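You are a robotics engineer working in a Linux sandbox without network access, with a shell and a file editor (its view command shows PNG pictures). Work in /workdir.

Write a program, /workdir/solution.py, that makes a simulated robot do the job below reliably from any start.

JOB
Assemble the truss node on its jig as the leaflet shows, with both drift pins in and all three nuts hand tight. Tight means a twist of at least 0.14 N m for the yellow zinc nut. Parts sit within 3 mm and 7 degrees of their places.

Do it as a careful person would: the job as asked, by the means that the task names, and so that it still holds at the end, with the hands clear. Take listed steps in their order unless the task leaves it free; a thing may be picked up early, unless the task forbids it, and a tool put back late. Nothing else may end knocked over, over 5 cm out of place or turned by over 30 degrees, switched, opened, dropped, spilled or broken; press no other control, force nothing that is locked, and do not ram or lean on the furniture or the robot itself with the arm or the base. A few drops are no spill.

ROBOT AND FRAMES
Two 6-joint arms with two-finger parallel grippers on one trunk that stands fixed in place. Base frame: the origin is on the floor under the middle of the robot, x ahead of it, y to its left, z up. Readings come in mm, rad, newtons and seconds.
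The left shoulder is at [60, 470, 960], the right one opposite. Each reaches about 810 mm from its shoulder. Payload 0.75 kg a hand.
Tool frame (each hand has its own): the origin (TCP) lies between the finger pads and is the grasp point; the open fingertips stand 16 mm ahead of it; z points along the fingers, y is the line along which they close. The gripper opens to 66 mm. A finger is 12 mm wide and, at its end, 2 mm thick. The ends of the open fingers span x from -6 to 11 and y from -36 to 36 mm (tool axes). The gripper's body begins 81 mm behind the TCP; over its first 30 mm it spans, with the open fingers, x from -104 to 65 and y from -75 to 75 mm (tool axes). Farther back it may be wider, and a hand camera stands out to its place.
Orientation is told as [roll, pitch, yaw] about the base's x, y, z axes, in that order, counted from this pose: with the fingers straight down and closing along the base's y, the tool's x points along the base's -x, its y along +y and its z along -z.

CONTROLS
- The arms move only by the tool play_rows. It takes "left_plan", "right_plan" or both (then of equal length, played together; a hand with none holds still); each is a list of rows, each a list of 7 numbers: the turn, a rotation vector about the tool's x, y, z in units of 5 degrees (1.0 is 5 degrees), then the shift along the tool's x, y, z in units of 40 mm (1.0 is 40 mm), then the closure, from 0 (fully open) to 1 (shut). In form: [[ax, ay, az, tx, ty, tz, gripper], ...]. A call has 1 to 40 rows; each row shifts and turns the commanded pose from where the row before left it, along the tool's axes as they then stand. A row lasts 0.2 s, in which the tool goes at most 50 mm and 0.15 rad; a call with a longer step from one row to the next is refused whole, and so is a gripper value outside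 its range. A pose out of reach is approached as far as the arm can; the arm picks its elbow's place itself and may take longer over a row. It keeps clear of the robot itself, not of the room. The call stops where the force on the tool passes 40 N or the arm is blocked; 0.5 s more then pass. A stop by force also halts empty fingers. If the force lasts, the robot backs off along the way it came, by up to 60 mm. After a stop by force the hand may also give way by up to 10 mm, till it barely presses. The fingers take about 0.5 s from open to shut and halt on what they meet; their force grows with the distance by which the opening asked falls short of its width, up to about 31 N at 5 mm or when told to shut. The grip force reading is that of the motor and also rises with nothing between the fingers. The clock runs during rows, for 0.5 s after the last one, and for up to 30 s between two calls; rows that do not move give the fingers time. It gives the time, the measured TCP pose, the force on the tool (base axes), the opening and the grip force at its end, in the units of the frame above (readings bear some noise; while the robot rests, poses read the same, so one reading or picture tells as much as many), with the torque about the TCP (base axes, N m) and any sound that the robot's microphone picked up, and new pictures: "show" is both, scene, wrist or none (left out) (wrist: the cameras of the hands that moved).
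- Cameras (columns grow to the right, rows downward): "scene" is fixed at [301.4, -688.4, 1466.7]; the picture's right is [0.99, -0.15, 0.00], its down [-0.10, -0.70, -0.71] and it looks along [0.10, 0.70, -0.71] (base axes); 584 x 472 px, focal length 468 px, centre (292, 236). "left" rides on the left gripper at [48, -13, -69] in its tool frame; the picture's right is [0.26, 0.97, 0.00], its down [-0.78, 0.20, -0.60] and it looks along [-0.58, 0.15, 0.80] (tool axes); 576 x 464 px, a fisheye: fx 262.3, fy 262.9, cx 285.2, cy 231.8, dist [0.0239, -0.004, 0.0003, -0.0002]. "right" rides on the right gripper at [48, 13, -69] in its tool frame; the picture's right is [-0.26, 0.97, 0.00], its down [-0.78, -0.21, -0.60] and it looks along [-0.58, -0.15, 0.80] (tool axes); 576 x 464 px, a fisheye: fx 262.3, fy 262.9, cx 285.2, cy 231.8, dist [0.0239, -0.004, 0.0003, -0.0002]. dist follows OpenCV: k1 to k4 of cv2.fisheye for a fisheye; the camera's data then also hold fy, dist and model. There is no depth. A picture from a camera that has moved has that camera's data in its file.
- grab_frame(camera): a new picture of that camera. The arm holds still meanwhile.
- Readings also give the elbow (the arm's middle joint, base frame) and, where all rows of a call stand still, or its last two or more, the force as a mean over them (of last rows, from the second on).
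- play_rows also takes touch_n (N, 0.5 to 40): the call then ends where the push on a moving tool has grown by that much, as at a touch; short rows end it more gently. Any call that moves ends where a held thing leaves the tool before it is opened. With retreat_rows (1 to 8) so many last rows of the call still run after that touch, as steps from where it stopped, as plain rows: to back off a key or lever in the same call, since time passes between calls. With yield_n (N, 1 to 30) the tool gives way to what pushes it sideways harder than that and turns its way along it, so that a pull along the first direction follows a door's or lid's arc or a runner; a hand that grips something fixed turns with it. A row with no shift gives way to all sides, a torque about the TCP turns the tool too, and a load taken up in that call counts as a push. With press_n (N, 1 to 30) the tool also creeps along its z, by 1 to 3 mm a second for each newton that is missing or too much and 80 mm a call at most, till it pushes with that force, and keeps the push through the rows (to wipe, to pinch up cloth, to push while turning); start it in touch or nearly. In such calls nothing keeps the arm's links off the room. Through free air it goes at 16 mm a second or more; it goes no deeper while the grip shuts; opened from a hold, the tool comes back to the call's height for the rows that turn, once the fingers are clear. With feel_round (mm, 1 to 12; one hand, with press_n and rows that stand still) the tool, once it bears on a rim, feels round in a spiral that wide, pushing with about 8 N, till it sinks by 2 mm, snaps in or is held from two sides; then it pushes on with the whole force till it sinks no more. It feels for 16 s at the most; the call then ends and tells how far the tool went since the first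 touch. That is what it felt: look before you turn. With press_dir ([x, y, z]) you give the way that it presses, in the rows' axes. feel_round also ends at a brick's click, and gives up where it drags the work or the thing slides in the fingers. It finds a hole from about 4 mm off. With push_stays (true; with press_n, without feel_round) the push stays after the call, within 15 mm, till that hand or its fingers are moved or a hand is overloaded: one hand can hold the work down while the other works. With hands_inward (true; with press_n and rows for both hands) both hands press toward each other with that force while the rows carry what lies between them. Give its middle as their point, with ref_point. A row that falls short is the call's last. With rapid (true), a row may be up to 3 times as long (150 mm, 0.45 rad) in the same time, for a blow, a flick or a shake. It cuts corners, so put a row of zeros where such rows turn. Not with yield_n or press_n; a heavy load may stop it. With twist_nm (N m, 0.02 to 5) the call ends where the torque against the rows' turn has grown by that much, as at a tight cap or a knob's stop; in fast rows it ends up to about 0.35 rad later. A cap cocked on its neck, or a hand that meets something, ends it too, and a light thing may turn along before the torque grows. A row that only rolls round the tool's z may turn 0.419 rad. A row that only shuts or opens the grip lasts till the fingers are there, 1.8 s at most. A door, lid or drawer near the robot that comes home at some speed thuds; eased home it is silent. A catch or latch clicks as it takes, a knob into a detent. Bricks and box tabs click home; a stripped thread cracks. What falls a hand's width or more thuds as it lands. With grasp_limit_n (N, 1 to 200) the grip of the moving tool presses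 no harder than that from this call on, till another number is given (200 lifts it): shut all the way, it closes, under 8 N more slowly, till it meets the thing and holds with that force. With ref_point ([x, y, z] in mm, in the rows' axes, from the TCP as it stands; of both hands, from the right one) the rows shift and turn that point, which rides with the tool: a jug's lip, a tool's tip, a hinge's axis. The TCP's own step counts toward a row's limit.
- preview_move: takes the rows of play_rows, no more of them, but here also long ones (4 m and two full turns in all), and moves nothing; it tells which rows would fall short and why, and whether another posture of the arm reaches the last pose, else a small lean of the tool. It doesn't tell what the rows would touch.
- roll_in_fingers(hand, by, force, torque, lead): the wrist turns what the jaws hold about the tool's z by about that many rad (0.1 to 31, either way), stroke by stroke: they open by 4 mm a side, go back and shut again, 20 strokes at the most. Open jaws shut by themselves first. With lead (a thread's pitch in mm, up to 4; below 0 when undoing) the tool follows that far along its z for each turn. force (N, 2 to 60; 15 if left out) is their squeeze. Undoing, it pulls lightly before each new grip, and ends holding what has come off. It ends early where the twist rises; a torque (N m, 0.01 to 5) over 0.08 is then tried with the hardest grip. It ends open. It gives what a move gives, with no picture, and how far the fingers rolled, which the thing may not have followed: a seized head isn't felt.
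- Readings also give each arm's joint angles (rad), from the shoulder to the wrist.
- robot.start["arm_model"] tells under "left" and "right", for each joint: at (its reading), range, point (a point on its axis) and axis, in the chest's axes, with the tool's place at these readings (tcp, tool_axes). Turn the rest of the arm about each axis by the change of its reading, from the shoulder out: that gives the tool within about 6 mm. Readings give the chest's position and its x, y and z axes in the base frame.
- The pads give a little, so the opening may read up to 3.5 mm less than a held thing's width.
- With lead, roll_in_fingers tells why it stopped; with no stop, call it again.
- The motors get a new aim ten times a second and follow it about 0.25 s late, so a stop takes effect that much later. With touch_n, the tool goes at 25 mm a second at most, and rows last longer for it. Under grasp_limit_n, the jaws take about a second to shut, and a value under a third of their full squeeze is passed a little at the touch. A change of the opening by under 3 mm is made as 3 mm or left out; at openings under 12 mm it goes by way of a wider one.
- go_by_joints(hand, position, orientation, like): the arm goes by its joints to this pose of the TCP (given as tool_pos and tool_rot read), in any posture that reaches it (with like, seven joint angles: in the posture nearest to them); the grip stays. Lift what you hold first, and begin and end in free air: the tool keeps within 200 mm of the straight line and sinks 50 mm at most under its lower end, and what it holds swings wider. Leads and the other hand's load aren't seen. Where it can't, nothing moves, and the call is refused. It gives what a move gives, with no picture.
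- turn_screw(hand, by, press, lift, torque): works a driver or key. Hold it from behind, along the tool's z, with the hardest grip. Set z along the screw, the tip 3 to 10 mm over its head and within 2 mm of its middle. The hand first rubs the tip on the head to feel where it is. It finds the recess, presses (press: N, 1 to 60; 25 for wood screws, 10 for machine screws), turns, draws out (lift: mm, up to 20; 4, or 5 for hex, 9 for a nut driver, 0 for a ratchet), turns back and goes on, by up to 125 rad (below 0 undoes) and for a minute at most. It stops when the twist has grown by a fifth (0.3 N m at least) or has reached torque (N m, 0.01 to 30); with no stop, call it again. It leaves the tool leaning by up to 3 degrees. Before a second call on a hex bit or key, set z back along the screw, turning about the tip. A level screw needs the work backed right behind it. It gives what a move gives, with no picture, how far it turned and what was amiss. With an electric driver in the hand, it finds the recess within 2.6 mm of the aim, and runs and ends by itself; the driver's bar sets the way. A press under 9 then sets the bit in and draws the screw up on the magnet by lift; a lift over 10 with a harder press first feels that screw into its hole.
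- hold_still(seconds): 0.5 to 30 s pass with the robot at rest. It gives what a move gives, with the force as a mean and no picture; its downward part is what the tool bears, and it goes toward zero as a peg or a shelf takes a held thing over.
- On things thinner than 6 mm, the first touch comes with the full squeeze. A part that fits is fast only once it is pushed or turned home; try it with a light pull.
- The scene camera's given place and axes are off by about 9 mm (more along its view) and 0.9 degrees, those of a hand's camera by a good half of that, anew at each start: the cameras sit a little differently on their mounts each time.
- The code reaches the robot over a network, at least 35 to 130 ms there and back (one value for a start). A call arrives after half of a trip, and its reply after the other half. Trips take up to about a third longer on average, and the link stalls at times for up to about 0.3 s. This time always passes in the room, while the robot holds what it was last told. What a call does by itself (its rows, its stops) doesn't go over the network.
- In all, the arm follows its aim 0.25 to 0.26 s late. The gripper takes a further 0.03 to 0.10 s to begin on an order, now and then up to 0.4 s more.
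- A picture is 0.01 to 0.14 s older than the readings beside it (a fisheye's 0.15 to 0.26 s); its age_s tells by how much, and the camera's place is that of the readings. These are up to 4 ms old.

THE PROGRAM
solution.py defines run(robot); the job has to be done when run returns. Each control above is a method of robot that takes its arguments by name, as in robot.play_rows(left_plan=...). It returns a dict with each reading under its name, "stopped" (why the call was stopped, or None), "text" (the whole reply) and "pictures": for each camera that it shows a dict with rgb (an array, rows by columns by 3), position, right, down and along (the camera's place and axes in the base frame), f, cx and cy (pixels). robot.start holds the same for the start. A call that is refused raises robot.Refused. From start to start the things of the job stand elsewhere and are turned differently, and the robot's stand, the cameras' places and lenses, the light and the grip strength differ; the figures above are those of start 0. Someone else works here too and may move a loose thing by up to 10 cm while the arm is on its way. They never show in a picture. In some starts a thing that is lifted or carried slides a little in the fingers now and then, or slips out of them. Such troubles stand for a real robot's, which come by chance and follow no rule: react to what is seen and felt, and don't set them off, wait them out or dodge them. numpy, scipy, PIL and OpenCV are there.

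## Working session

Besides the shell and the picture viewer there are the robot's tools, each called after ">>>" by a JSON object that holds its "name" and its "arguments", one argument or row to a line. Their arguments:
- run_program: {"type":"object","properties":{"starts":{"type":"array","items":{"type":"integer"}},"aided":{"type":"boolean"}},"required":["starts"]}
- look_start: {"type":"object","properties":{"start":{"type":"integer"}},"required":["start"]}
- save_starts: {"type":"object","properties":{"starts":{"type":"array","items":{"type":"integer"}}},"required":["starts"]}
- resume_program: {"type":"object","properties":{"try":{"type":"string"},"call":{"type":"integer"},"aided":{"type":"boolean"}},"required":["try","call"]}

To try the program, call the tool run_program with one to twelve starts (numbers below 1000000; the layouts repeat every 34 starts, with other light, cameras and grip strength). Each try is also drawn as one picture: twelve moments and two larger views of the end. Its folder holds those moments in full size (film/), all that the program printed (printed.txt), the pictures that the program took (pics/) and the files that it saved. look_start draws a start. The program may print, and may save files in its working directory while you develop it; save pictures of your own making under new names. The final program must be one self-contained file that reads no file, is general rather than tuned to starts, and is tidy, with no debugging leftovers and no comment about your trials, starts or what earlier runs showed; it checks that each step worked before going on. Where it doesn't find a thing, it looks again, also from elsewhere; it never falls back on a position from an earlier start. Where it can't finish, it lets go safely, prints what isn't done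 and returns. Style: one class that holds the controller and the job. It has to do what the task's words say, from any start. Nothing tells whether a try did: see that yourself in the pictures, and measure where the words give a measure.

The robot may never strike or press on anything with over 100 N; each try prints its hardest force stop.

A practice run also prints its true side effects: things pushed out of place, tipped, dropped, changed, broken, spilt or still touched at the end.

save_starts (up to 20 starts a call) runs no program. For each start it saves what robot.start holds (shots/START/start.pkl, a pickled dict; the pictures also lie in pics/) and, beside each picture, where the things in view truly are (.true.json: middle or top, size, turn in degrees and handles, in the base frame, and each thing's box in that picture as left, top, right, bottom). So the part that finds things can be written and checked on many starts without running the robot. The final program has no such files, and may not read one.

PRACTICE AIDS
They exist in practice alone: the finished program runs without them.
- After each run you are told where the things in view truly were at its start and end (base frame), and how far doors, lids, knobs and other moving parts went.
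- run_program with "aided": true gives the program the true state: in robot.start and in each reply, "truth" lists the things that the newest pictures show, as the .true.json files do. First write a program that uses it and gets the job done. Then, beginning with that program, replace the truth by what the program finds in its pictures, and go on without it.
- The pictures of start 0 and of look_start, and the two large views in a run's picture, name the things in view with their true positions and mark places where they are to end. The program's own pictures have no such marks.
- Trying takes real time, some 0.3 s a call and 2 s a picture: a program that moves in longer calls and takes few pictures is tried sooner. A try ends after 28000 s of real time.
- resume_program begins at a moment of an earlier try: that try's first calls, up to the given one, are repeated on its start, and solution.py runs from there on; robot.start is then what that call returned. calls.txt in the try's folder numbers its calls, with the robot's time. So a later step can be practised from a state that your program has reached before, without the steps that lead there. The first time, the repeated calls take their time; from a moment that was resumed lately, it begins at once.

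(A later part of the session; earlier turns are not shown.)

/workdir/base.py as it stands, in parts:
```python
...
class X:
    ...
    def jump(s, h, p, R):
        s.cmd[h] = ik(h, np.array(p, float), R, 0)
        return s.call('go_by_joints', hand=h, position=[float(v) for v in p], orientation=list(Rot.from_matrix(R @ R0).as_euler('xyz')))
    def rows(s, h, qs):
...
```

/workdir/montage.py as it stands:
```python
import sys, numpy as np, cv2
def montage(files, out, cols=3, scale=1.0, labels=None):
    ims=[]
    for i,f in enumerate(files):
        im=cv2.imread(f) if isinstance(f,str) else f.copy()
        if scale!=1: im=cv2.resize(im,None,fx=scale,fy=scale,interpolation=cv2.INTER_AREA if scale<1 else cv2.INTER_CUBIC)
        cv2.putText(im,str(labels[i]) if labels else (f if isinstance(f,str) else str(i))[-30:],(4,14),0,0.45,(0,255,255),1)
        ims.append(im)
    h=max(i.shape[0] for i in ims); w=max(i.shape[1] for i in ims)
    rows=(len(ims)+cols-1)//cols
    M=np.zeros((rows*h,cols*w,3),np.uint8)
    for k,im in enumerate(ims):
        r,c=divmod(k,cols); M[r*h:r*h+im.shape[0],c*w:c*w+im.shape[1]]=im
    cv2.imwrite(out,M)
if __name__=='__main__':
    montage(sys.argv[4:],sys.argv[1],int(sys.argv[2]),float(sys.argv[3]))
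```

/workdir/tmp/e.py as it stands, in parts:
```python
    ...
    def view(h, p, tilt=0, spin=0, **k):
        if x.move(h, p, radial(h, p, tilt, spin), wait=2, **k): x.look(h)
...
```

View /workdir/tmp/a.png

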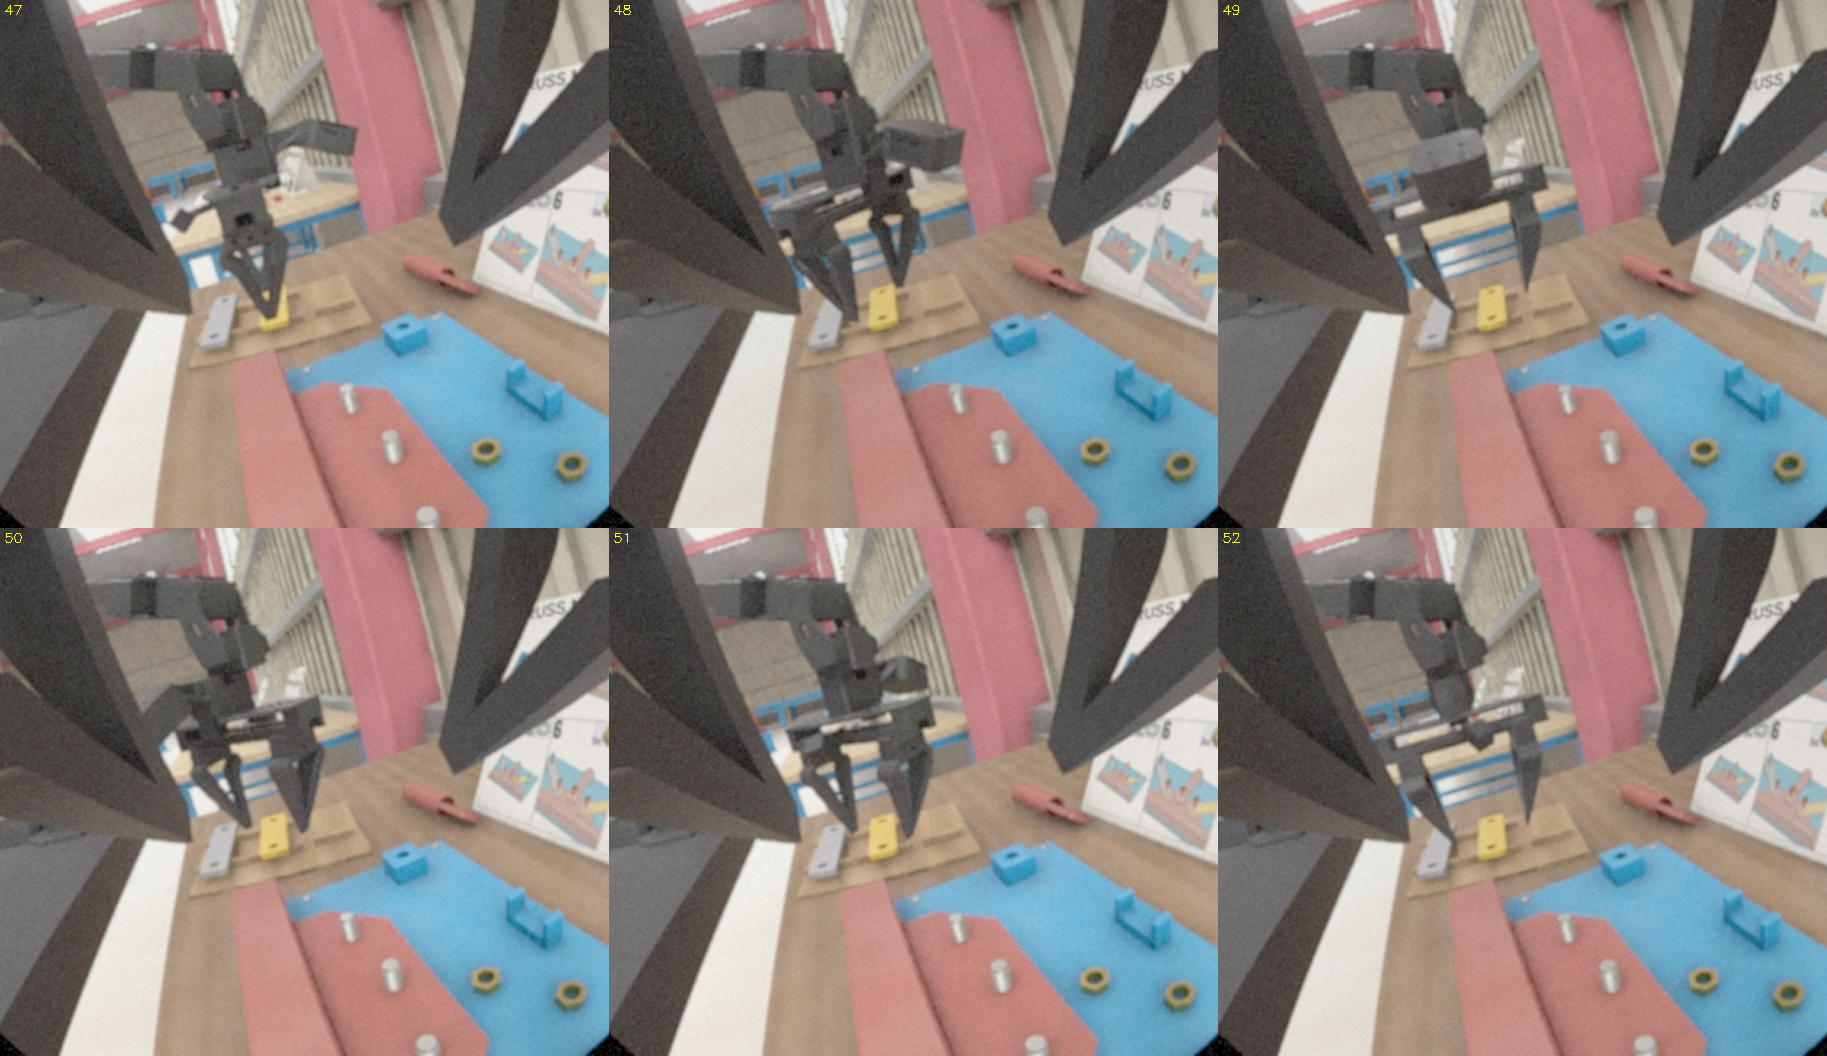

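View /workdir/tmp/b.png

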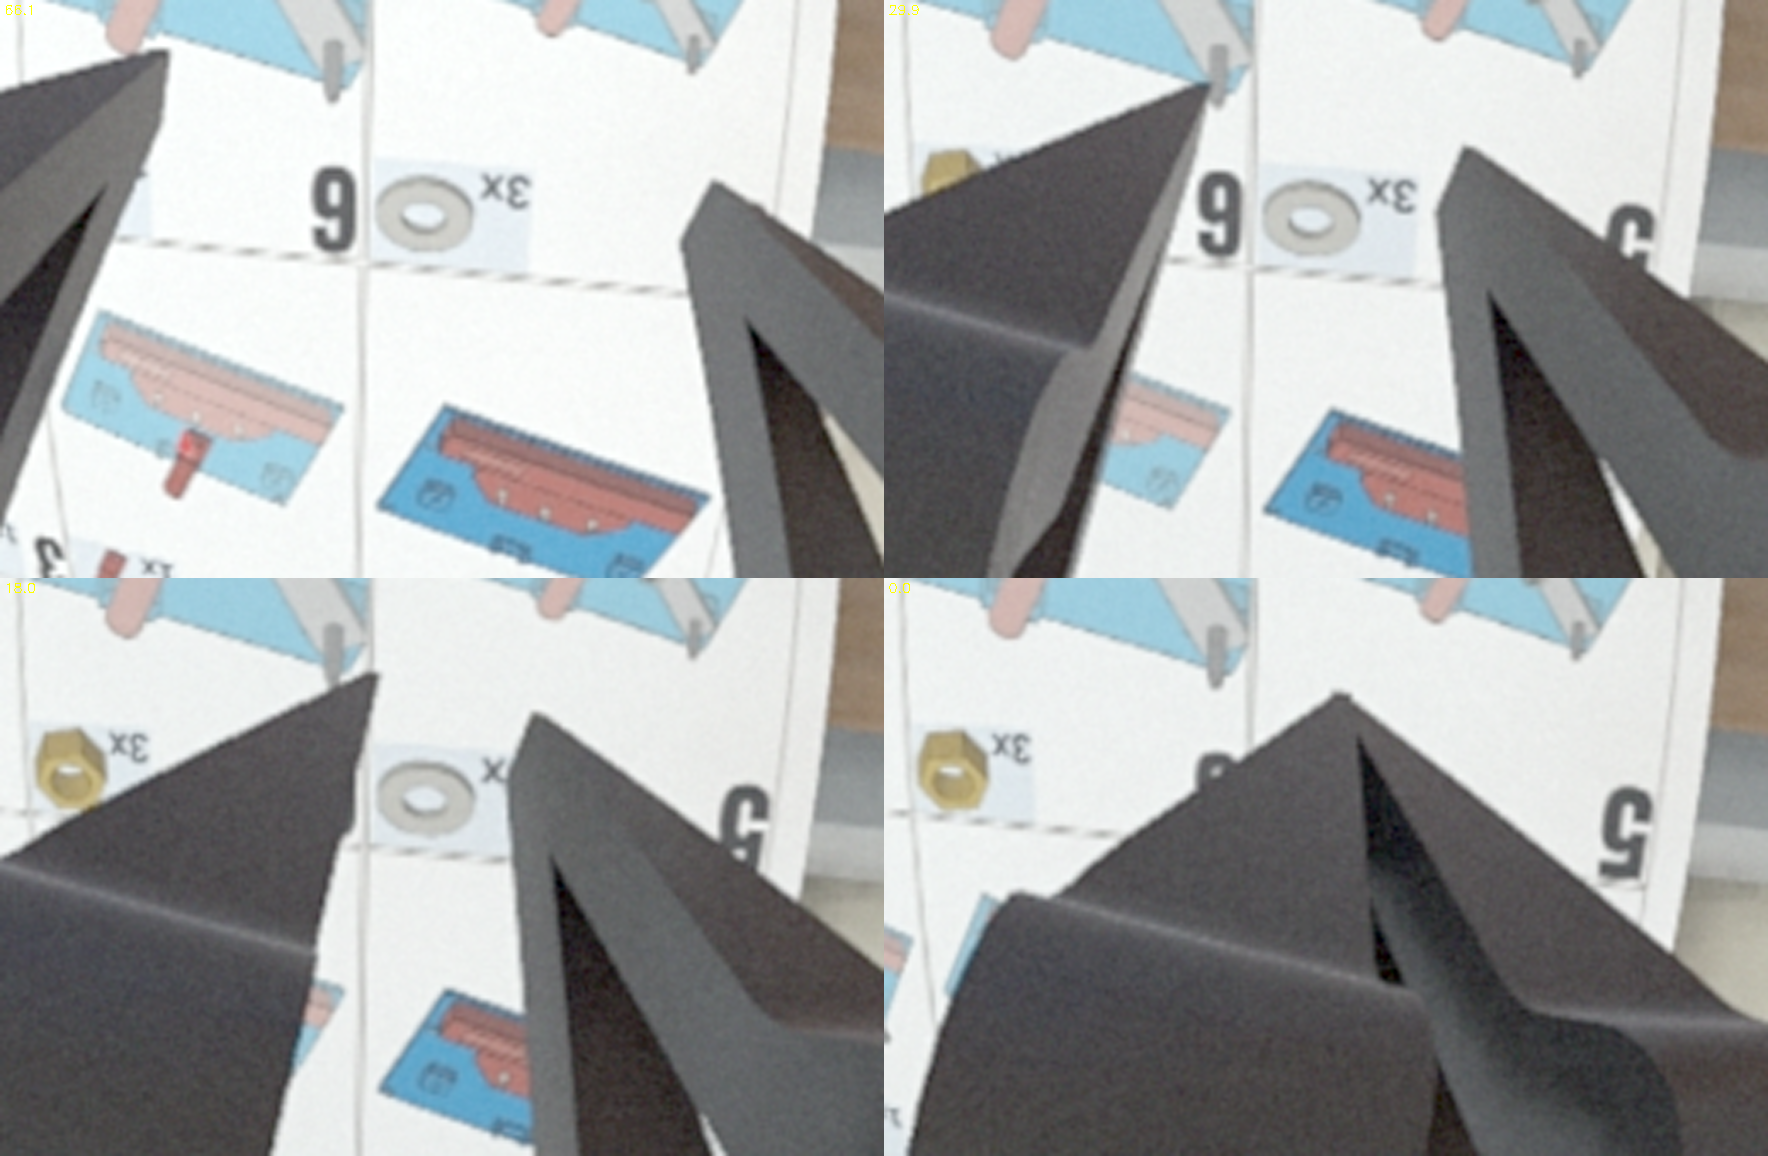

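```bash
cd /workdir
python3 - <<'E'
import pickle,cv2,numpy as np
from montage import montage
ims=[]
for s in range(0,24,2):
  for h in ['left' if s%4 else 'right']:
    ims.append(pickle.load(open(f'shots/{s}/start.pkl','rb'))['pictures'][h]['rgb'][...,::-1].copy())
montage(ims,'tmp/a.png',4,0.8)
out=[]
for h in ['left','right','scene']:
  H=0
  for s in range(34):
    im=cv2.GaussianBlur(pickle.load(open(f'shots/{s}/start.pkl','rb'))['pictures'][h]['rgb'].astype('f4'),(0,0),0.8)+4
    m=im.max(2)>60; l=np.log(im[m]); H=H+np.histogram2d(l[:,2]-l[:,1],l[:,0]-l[:,1],[300,300],[[-2,1],[-1.6,1.4]])[0]
  g=cv2.applyColorMap((np.log1p(H)/np.log1p(H).max()*255).astype('u1')[::-1],cv2.COLORMAP_TURBO); g=cv2.resize(g,None,fx=2,fy=2)
  for t in np.arange(-2,1.5,0.5):
    cv2.line(g,(int((t+1.6)*200),0),(int((t+1.6)*200),600),(255,255,255),1+(t==0)); cv2.line(g,(0,int((1-t)*200)),(600,int((1-t)*200)),(255,255,255),1+(t==0))
  out.append(g)
montage(out,'tmp/b.png',3,1,['left u=R/G right, v=B/G up, grid .5','right','scene'])
E
```

```text
(no output)
```

View /workdir/tmp/a.png

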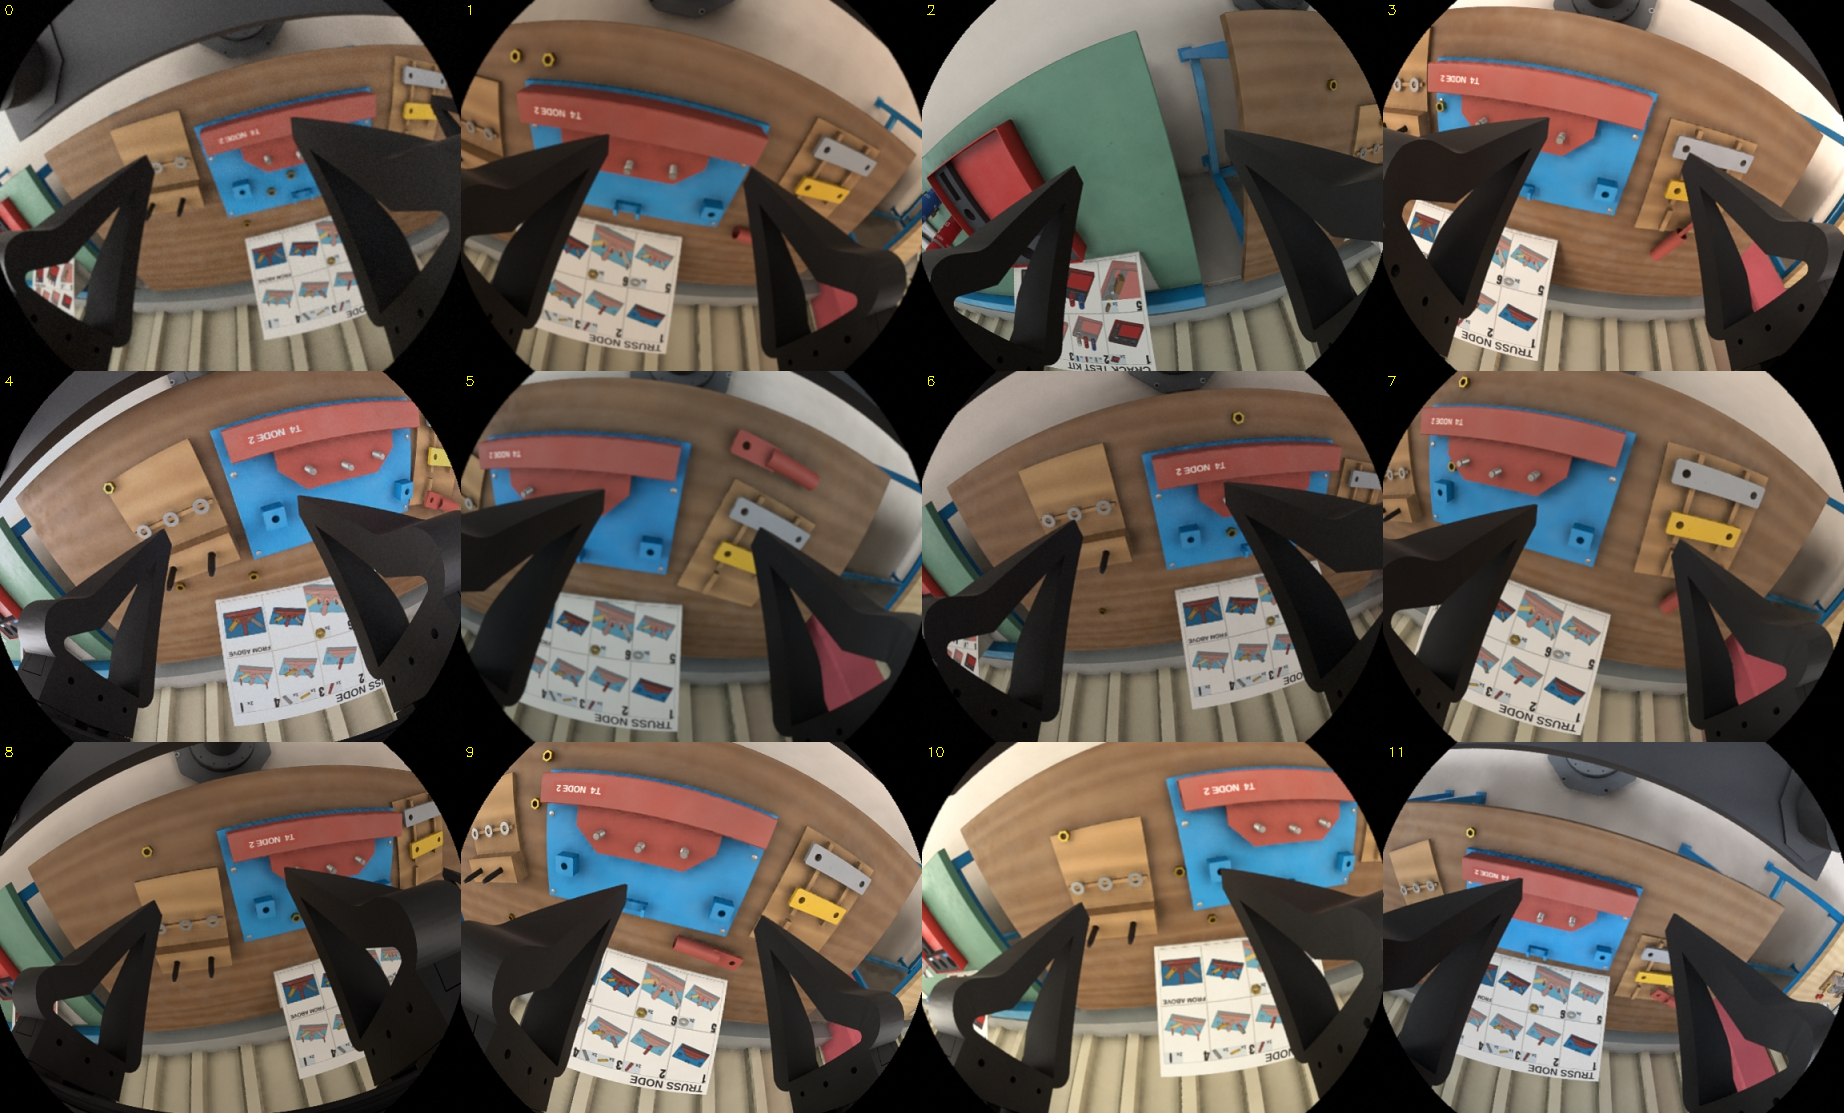

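View /workdir/tmp/b.png

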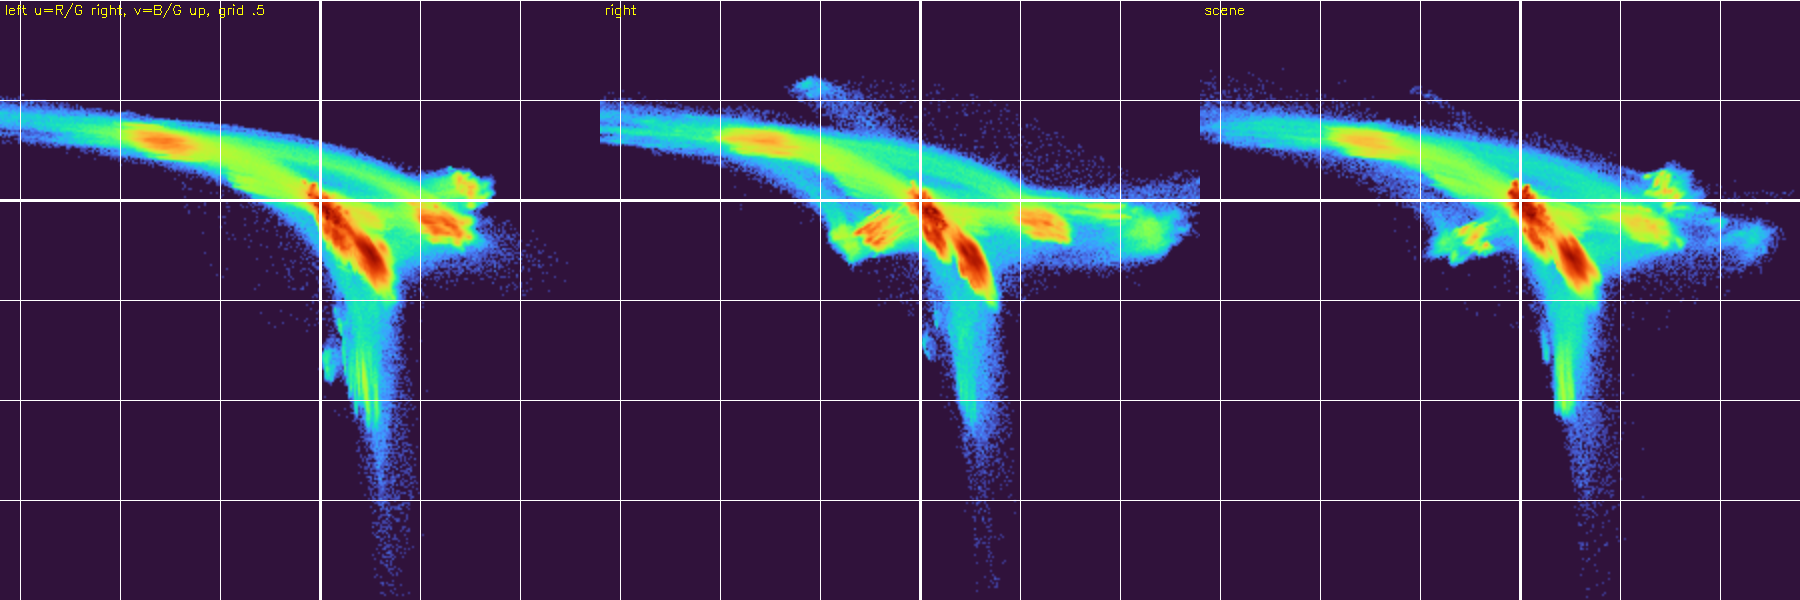

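```bash
cd /workdir; cat > geo.py <<'E'
from types import SimpleNamespace as Record

import cv2
import numpy as np
from scipy.spatial.transform import Rotation


# ---------------------------------------------------------------- poses (4 x 4, mm and rad)

def pose(at=(0, 0, 0), turn=(0, 0, 0)):
    """Pose from a position and a rotation vector or matrix."""
    out, turn = np.eye(4), np.asarray(turn, float)
    out[:3, :3] = turn if turn.ndim == 2 else cv2.Rodrigues(turn)[0]
    out[:3, 3] = at
    return out


def shift(x=0.0, y=0.0, z=0.0):
    out = np.eye(4)
    out[:3, 3] = x, y, z
    return out


def turn_about(axis, angle):
    out, (i, j) = np.eye(4), ((1, 2), (2, 0), (0, 1))[axis]
    out[i, i] = out[j, j] = np.cos(angle)
    out[j, i] = np.sin(angle)
    out[i, j] = -out[j, i]
    return out


def rot_x(angle):
    return turn_about(0, angle)


def rot_y(angle):
    return turn_about(1, angle)


def rot_z(angle):
    return turn_about(2, angle)


def inverse(frame):
    return pose(-frame[:3, :3].T @ frame[:3, 3], frame[:3, :3].T)


def carry(frame, points):
    return np.asarray(points, float) @ frame[:3, :3].T + frame[:3, 3]


def from_twist(twist):
    """Pose from six numbers: a shift, then a rotation vector."""
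    return pose(twist[:3], twist[3:])


def to_twist(frame):
    return np.r_[frame[:3, 3], Rotation.from_matrix(frame[:3, :3]).as_rotvec()]


def adjoint(frame):
    """Takes a small twist from the frame's own axes to its parent's."""
    out = np.zeros((6, 6))
    out[:3, :3] = out[3:, 3:] = frame[:3, :3]
    out[:3, 3:] = np.cross(frame[:3, 3], frame[:3, :3].T).T
    return out


def spread(mm, degrees):
    """Covariance of a twist from standard deviations along and about the axes."""
    return np.diag(np.r_[np.ones(3) * mm, np.ones(3) * np.radians(degrees)] ** 2)


def unit(vectors):
    vectors = np.asarray(vectors, float)
    return vectors / np.maximum(np.linalg.norm(vectors, axis=-1, keepdims=True), 1e-12)


def wrap(angle, period=2 * np.pi):
    return (angle + period / 2) % period - period / 2


def ramp(value, low, high):
    """0 at low, 1 at high, straight in between."""
    return np.clip((value - low) / (high - low), 0, 1)


# ---------------------------------------------------------------- shapes

BLUE, RED, YELLOW, ZINC, GREY, DARK, WOOD = range(7)


def ring(outline, z):
    return np.c_[np.asarray(outline, float), np.full(len(outline), float(z))]


def circle(radius, corners=32, centre=(0, 0)):
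    angles = np.arange(corners) * 2 * np.pi / corners
    return np.c_[np.cos(angles), np.sin(angles)] * radius + centre


def oblong(x0, x1, y0, y1, bevel=0.0):
    if not bevel:
        return np.array([[x0, y0], [x1, y0], [x1, y1], [x0, y1]], float)
    return np.array([[x0 + bevel, y0], [x1 - bevel, y0], [x1, y0 + bevel], [x1, y1 - bevel],
                     [x1 - bevel, y1], [x0 + bevel, y1], [x0, y1 - bevel], [x0, y0 + bevel]], float)


def solid(rings, paint, step=3.0, creases=False):
    """Convex solid through stacked rings of corners, with points along its edges to look for."""
    corners = np.array(rings, float)
    ahead = np.roll(corners, -1, axis=1)
    middle = corners.mean((0, 1))
    sides = np.cross(ahead[1:] - corners[:-1], corners[1:] - ahead[:-1])
    caps = np.cross(corners[[0, -1]] - middle, ahead[[0, -1]] - middle).sum(1)[:, None] + 0 * sides[:1]
    normals = unit(np.concatenate([caps[:1], sides, caps[1:]]))
    anchors = np.concatenate([corners[:1], corners[:-1], corners[-1:]])
    normals *= np.sign(((anchors - middle) * normals).sum(-1, keepdims=True))
    planes = np.concatenate([normals, -(normals * anchors).sum(-1, keepdims=True)], -1)
    start, end, face_a, face_b = (np.concatenate([a.reshape(-1, 3), b.reshape(-1, 3)]) for a, b in (
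        (corners, corners[:-1]), (ahead, corners[1:]),
        (normals[:-1], normals[1:-1]), (normals[1:], np.roll(normals[1:-1], 1, axis=1))))
    counts = np.maximum(1, np.round(np.linalg.norm(end - start, axis=1) / step)).astype(int)
    edge = np.repeat(np.arange(len(counts)), counts)
    along = np.concatenate([(np.arange(n) + 0.5) / n for n in counts])[:, None]
    return Record(points=start[edge] + (end - start)[edge] * along, tangent=unit(end - start)[edge],
                  face_a=face_a[edge], face_b=face_b[edge], paint=np.full(len(edge), paint),
                  crease=((face_a * face_b).sum(1) < 0.8)[edge] & creases,
                  hulls=[np.vstack([planes[0, :1], planes[1:-1].reshape(-1, 4), planes[-1, :1]])])


def prism(outline, z0, z1, paint, **options):
    return solid([ring(outline, z0), ring(outline, z1)], paint, **options)


def bore(radius, z0, z1, paint, centre=(0, 0), corners=24):
    """The two rims of a hole along z."""
    rim = circle(1.0, corners)
    inward = np.tile(ring(-rim, 0), (2, 1))
    face = np.repeat([[0, 0, -1.0], [0, 0, 1.0]], corners, axis=0)
    return Record(points=np.vstack([ring(rim * radius + centre, z0), ring(rim * radius + centre, z1)]),
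                  tangent=np.cross(face, inward), face_a=face, face_b=inward - 3 * face * (inward != inward),
                  paint=np.full(2 * corners, paint), crease=np.ones(2 * corners, bool), hulls=[])


def join(*shapes):
    out = Record(hulls=[hull for shape in shapes for hull in shape.hulls])
    for name in ('points', 'tangent', 'face_a', 'face_b', 'paint', 'crease'):
        setattr(out, name, np.concatenate([getattr(shape, name) for shape in shapes]))
    return out


def moved_hulls(hulls, frame):
    back = inverse(frame)
    return [hull @ back for hull in hulls]


def moved(shape, frame):
    turn = frame[:3, :3].T
    return Record(points=carry(frame, shape.points), tangent=shape.tangent @ turn, face_a=shape.face_a @ turn,
                  face_b=shape.face_b @ turn, paint=shape.paint, crease=shape.crease,
                  hulls=moved_hulls(shape.hulls, frame))


def hidden(eye, points, hulls, margin=0.0):
    """Which points lie behind one of the hulls, grown by the margin, as seen from the eye."""
    out = np.zeros(len(points), bool)
    for hull in hulls:
        height = hull[:, :3] @ eye + hull[:, 3] - margin
        slope = (points - eye) @ hull[:, :3].T
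        cut = -height / np.where(np.abs(slope) < 1e-9, 1e-9, slope)
        enter = np.where(slope < 0, cut, 0).max(1)
        out |= enter < np.minimum(np.where(slope < 0, np.inf, cut).min(1), 1)
    return out
E
cat > vis.py <<'E'
from geo import *


# ---------------------------------------------------------------- pictures

def project(view, points):
    """Pixels of points given in the camera's frame."""
    radius = np.maximum(np.hypot(points[..., 0], points[..., 1]), 1e-9)
    if view.dist is None:
        return points[..., :2] / np.maximum(points[..., 2:], 1e-6) * view.focal + view.centre
    angle = np.arctan2(radius, points[..., 2])
    bent = angle * np.polyval(np.r_[view.dist[::-1], 1], angle ** 2)
    return points[..., :2] * (bent / radius)[..., None] * view.focal + view.centre


def rays(view, pixels):
    """Directions of pixels in the camera's frame."""
    flat = (np.asarray(pixels, float) - view.centre) / view.focal
    if view.dist is None:
        return unit(np.concatenate([flat, np.ones(flat.shape[:-1] + (1,))], -1))
    angle = bent = np.linalg.norm(flat, axis=-1, keepdims=True)
    for _ in range(5):
        angle = bent / np.polyval(np.r_[view.dist[::-1], 1], angle ** 2)
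    return np.concatenate([unit(flat) * np.sin(angle), np.cos(angle)], -1)


def sample(image, pixels):
    pixels = np.asarray(pixels, np.float32)
    return cv2.remap(image, pixels[..., 0], pixels[..., 1], cv2.INTER_LINEAR, borderMode=cv2.BORDER_REPLICATE)


def in_picture(view, pixels, border=4):
    height, width = view.rgb.shape[:2]
    inside = ((pixels > border) & (pixels < (width - 1 - border, height - 1 - border))).all(-1)
    if view.dist is not None:
        inside &= np.linalg.norm(pixels - view.centre, axis=-1) < 283 - border
    return inside


def chroma(rgb):
    logs = np.log(np.maximum(rgb, 0) + 4)
    return logs[..., 0] - logs[..., 1], logs[..., 2] - logs[..., 1]


def paints(rgb):
    """How much each colour looks like each paint, from 0 to 1, along a new last axis."""
    red, blue = chroma(rgb)
    lit = ramp(rgb.max(-1), 45, 70)
    return np.stack([
        ramp(blue - red, 0.3, 0.6) * ramp(blue, 0.0, 0.12) * ramp(rgb.max(-1), 35, 55),
        ramp(red + 0.6 * blue, 0.2, 0.34) * ramp(rgb.max(-1), 40, 60),
        ramp(-blue, 0.55, 0.75) * ramp(rgb.max(-1), 70, 100),
        np.maximum(ramp(-blue - 0.8 * red, 0.22, 0.42), ramp(-blue, 0.55, 0.7)) * ramp(rgb.max(-1), 25, 40),
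        ramp(np.hypot(red - 0.03, blue + 0.03), 0.27, 0.15) * lit,
        1 - ramp(rgb.max(-1), 50, 85),
        ramp(np.hypot(red - 0.26, 0.7 * (blue + 0.35)), 0.22, 0.14) * lit], -1)


def make_view(picture, gain=1.0):
    rgb = picture['rgb'].astype(np.float32) * np.float32(gain)
    fisheye = picture.get('model') == 'fisheye'
    return Record(rgb=cv2.GaussianBlur(rgb, (0, 0), 0.7), centre=np.array([picture['cx'], picture['cy']]),
                  focal=np.array([picture['f'], picture.get('fy', picture['f'])]),
                  dist=np.array(picture['dist']) if fisheye else None, fingers=[],
                  frame=pose(picture['position'], Rotation.from_matrix(
                      np.array([picture['right'], picture['down'], picture['along']]).T).as_matrix()))


def outline(view, shape, placed, blockers=()):
    """The shape's edge points that the camera can see, their pixels and the outward normals in the picture."""
    eye = inverse(placed)[:3, 3]
    sight = unit(eye - shape.points)
    front_a, front_b = (sight * shape.face_a).sum(1), (sight * shape.face_b).sum(1)
    rim = (front_a > 0) != (front_b > 0)
    keep = np.flatnonzero(rim | shape.crease & (front_a > 0))
    points = carry(placed, shape.points[keep])
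    pixels = project(view, points)
    seen = in_picture(view, pixels) & (points[:, 2] > 5)
    keep, points, pixels = keep[seen], points[seen], pixels[seen]
    seen = ~hidden(eye, shape.points[keep] + 0.3 * sight[keep], shape.hulls, -0.05)
    seen &= ~hidden(np.zeros(3), points * 0.99, blockers, 0.5)
    keep, points, pixels = keep[seen], points[seen], pixels[seen]
    ahead = project(view, points + 0.1 * shape.tangent[keep] @ placed[:3, :3].T) - pixels
    normals = unit(ahead[:, ::-1] * (1, -1))
    outward = np.where(rim[keep, None] & ~shape.crease[keep, None], shape.face_a[keep] + shape.face_b[keep],
                       np.where(front_a[keep, None] > 0, shape.face_b[keep], shape.face_a[keep]))
    outside = project(view, points + 0.1 * outward @ placed[:3, :3].T) - pixels
    return keep, pixels, normals * np.sign((outside * normals).sum(1))[:, None]


def edge_scores(view, shape, keep, pixels, normals, reach):
    """How well each half-pixel step along each normal looks like that edge."""
    steps = np.arange(-2 * reach - 5, 2 * reach + 6) * 0.5
    line = pixels[:, None] + normals[:, None] * steps[:, None]
    side = normals[:, None, ::-1] * (1, -1)
    rgb = (sample(view.rgb, line + side) + sample(view.rgb, line) + sample(view.rgb, line - side)) / 3
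    kinds = paints(rgb)
    own = np.take_along_axis(kinds, shape.paint[keep, None, None], 2)[..., 0]
    slope = np.linalg.norm(rgb[:, 7:-3] - rgb[:, 3:-7], axis=2)
    strength = slope / (slope + 12 + 0.1 * rgb[:, 5:-5].max(2))
    differs = np.where(shape.crease[keep, None], 1 - 0.4 * own[:, 10:], (1 - own[:, 10:]) * (1 - 0.8 * kinds[:, 10:, DARK]))
    score = strength * own[:, :-10] * differs * in_picture(view, line[:, 5:-5], 2)
    return steps[5:-5], score, slope


def find_edges(view, shape, keep, pixels, normals, reach):
    """Distance along each normal to the best matching edge, and how far to trust it."""
    steps, score, slope = edge_scores(view, shape, keep, pixels, normals, reach + 1)
    peak = (slope[:, 1:-1] >= slope[:, :-2]) & (slope[:, 1:-1] > slope[:, 2:])
    score = score[:, 1:-1] * peak
    best = (score * np.exp(-0.5 * (steps[1:-1] / (0.8 * reach)) ** 2)).argmax(1)
    rows = np.arange(len(best))
    before, at, after = (slope[rows, best + i] for i in range(3))
    offset = steps[best + 1] + 0.25 * (after - before) / np.maximum(2 * at - before - after, 1e-3)
    return np.clip(offset, -reach - 1, reach + 1), ramp(score[rows, best], 0.08, 0.45)


def edge_jacobian(view, placed, points, normals):
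    """Change of each point's distance along its normal with a twist of the shape."""
    inside = carry(placed, points)
    base = project(view, inside)
    slope = np.stack([((project(view, inside + 0.01 * axis) - base) * normals).sum(1) * 100
                      for axis in placed[:3, :3].T], 1)
    return np.c_[slope, np.cross(points, slope)]


def track(view, shape, guess, doubt, blockers=(), reaches=(12, 8, 5, 3, 2), start=None):
    """Fits the shape's pose in the camera's frame to the picture's edges, from a guess with this covariance."""
    placed, prior = guess if start is None else start, np.linalg.inv(doubt)
    fit = Record(placed=placed, info=np.zeros((6, 6)), pull=np.zeros(6), count=0, share=0.0, seen=0)
    blockers = list(blockers) + view.fingers
    for reach in reaches:
        keep, pixels, normals = outline(view, shape, placed, blockers)
        if len(keep) < 6:
            return fit
        offset, trust = find_edges(view, shape, keep, pixels, normals, reach)
        jacobian = edge_jacobian(view, placed, shape.points[keep], normals)
        away, step = to_twist(inverse(placed) @ guess), np.zeros(6)
        for width in np.geomspace(reach, max(0.5, reach / 6), 5):
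            weight = trust / (1 + ((offset - jacobian @ step) / width) ** 2) ** 2
            weight /= (width + 0.3) ** 2 * max(1, np.sqrt(weight.sum() / 25))
            info, pull = (jacobian.T * weight) @ jacobian, (jacobian.T * weight) @ offset
            step = np.linalg.solve(info + prior, pull + prior @ away)
        placed = placed @ from_twist(step)
        count = (trust * (np.abs(offset - jacobian @ step) < 1)).sum()
        fit = Record(placed=placed, info=info, pull=pull - info @ step, count=count, share=count / len(keep),
                     seen=len(keep))
    return fit
E
cat > dbg.py <<'E'
from vis import *
from montage import montage
import pickle
np.set_printoptions(precision=2,suppress=True,linewidth=200)
def draw(view,items,scale=2,reach=3,crop=None):
    im=cv2.resize(np.clip(view.rgb[...,::-1],0,255).astype('u1'),None,fx=scale,fy=scale,interpolation=cv2.INTER_CUBIC)
    allp=[]
    for it in items:
        shape,placed=it[:2]; bl=list(it[2]) if len(it)>2 else []
        keep,px,n=outline(view,shape,placed,bl+view.fingers)
        if len(keep)==0: continue
        off,tr=find_edges(view,shape,keep,px,n,reach); allp.append(px)
        for p,nn,o,t in zip(px,n,off,tr):
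            a=tuple(((p+.5)*scale-.5).round().astype(int))
            cv2.circle(im,a,1,(0,255,0) if t>.3 and abs(o)<1 else (0,255,255) if t>.3 else (255,0,255),-1)
            if t>.3 and abs(o)>=1: cv2.line(im,a,tuple(((p+nn*o+.5)*scale-.5).round().astype(int)),(255,255,255),1)
    if crop and allp:
        c=((allp[0].min(0)+allp[0].max(0))/2*scale).astype(int); h=crop*scale//2
        im=cv2.copyMakeBorder(im,h,h,h,h,0)[c[1]:c[1]+2*h,c[0]:c[0]+2*h]
    return im
E
cat > tmp/jm.py <<'E'
from dbg import *
P0=dict(px0=-125,px1=125,py=190,pz=752,pb=0.0,cx0=-120,cx1=-70,cy=180,cz0=752,cz1=802,cb=3,gx1=-30,gx2=15,gy1=110,gy2=65,gz0=769,gz1=777,
 s1x=-25,s1y=65,s2x=-15,s2y=0,s3x=-25,s3y=-65,sr=6,sz=806,b1x=67,b1y=157,b2x=45.7,b2y=-135.7,bw=18,bz=777,br=7)
def jig(P,step=4):
    p=Record(**P)
    parts=[prism(oblong(p.px0,p.px1,-p.py,p.py),740,p.pz,BLUE,step=step),
      moved(prism(oblong(p.cz0,p.cz1,p.cx0,p.cx1,p.cb),-p.cy,p.cy,RED,step=step),pose(turn=[[0,1,0],[0,0,1],[1,0,0]])),
      prism([(p.cx1-1,-p.gy1),(p.gx1,-p.gy1),(p.gx2,-p.gy2),(p.gx2,p.gy2),(p.gx1,p.gy1),(p.cx1-1,p.gy1)],p.gz0,p.gz1,RED,step=step)]
    for c in [(p.s1x,p.s1y),(p.s2x,p.s2y),(p.s3x,p.s3y)]: parts.append(prism(circle(p.sr,24,c),p.gz1,p.sz,GREY))
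    for x,y in [(p.b1x,p.b1y),(p.b2x,p.b2y)]: parts+=[prism(oblong(x-p.bw,x+p.bw,y-p.bw,y+p.bw),p.pz,p.bz,BLUE),bore(p.br,p.pz,p.bz,BLUE,(x,y))]
    return join(*parts)
if __name__=='__main__':
    V=pickle.load(open('tmp/V7.pkl','rb')); S=jig(P0); J=shift(463,-40); ims=[]
    for i in [0,1,3,29]:
        v=make_view(V[i]['pic']); g=inverse(v.frame)@J; A=adjoint(inverse(g)); D=A@spread(15,4)@A.T
        f=track(v,S,g,D,reaches=(30,30,20,20,12,8,5,3)); print(i,f.count,f.seen,to_twist(inverse(v.frame)@J@inverse(f.placed))*[1,1,1,57,57,57])
        ims.append(draw(v,[(S,f.placed)],reach=8)[:700])
    montage(ims,'tmp/a.png',2,0.85)
E
python3 tmp/jm.py
```

```text
0 204.53905 588 [-32.46   2.81  -1.86   1.52  -0.81   2.04]
1 198.6471 664 [-22.39  -5.03   5.4    0.02  -1.83   1.46]
3 163.04446 610 [-23.83  -6.41   1.4   -0.84  -1.65   0.87]
29 180.78366 630 [-7.78 23.24 20.21  3.47 -1.17  3.08]
```

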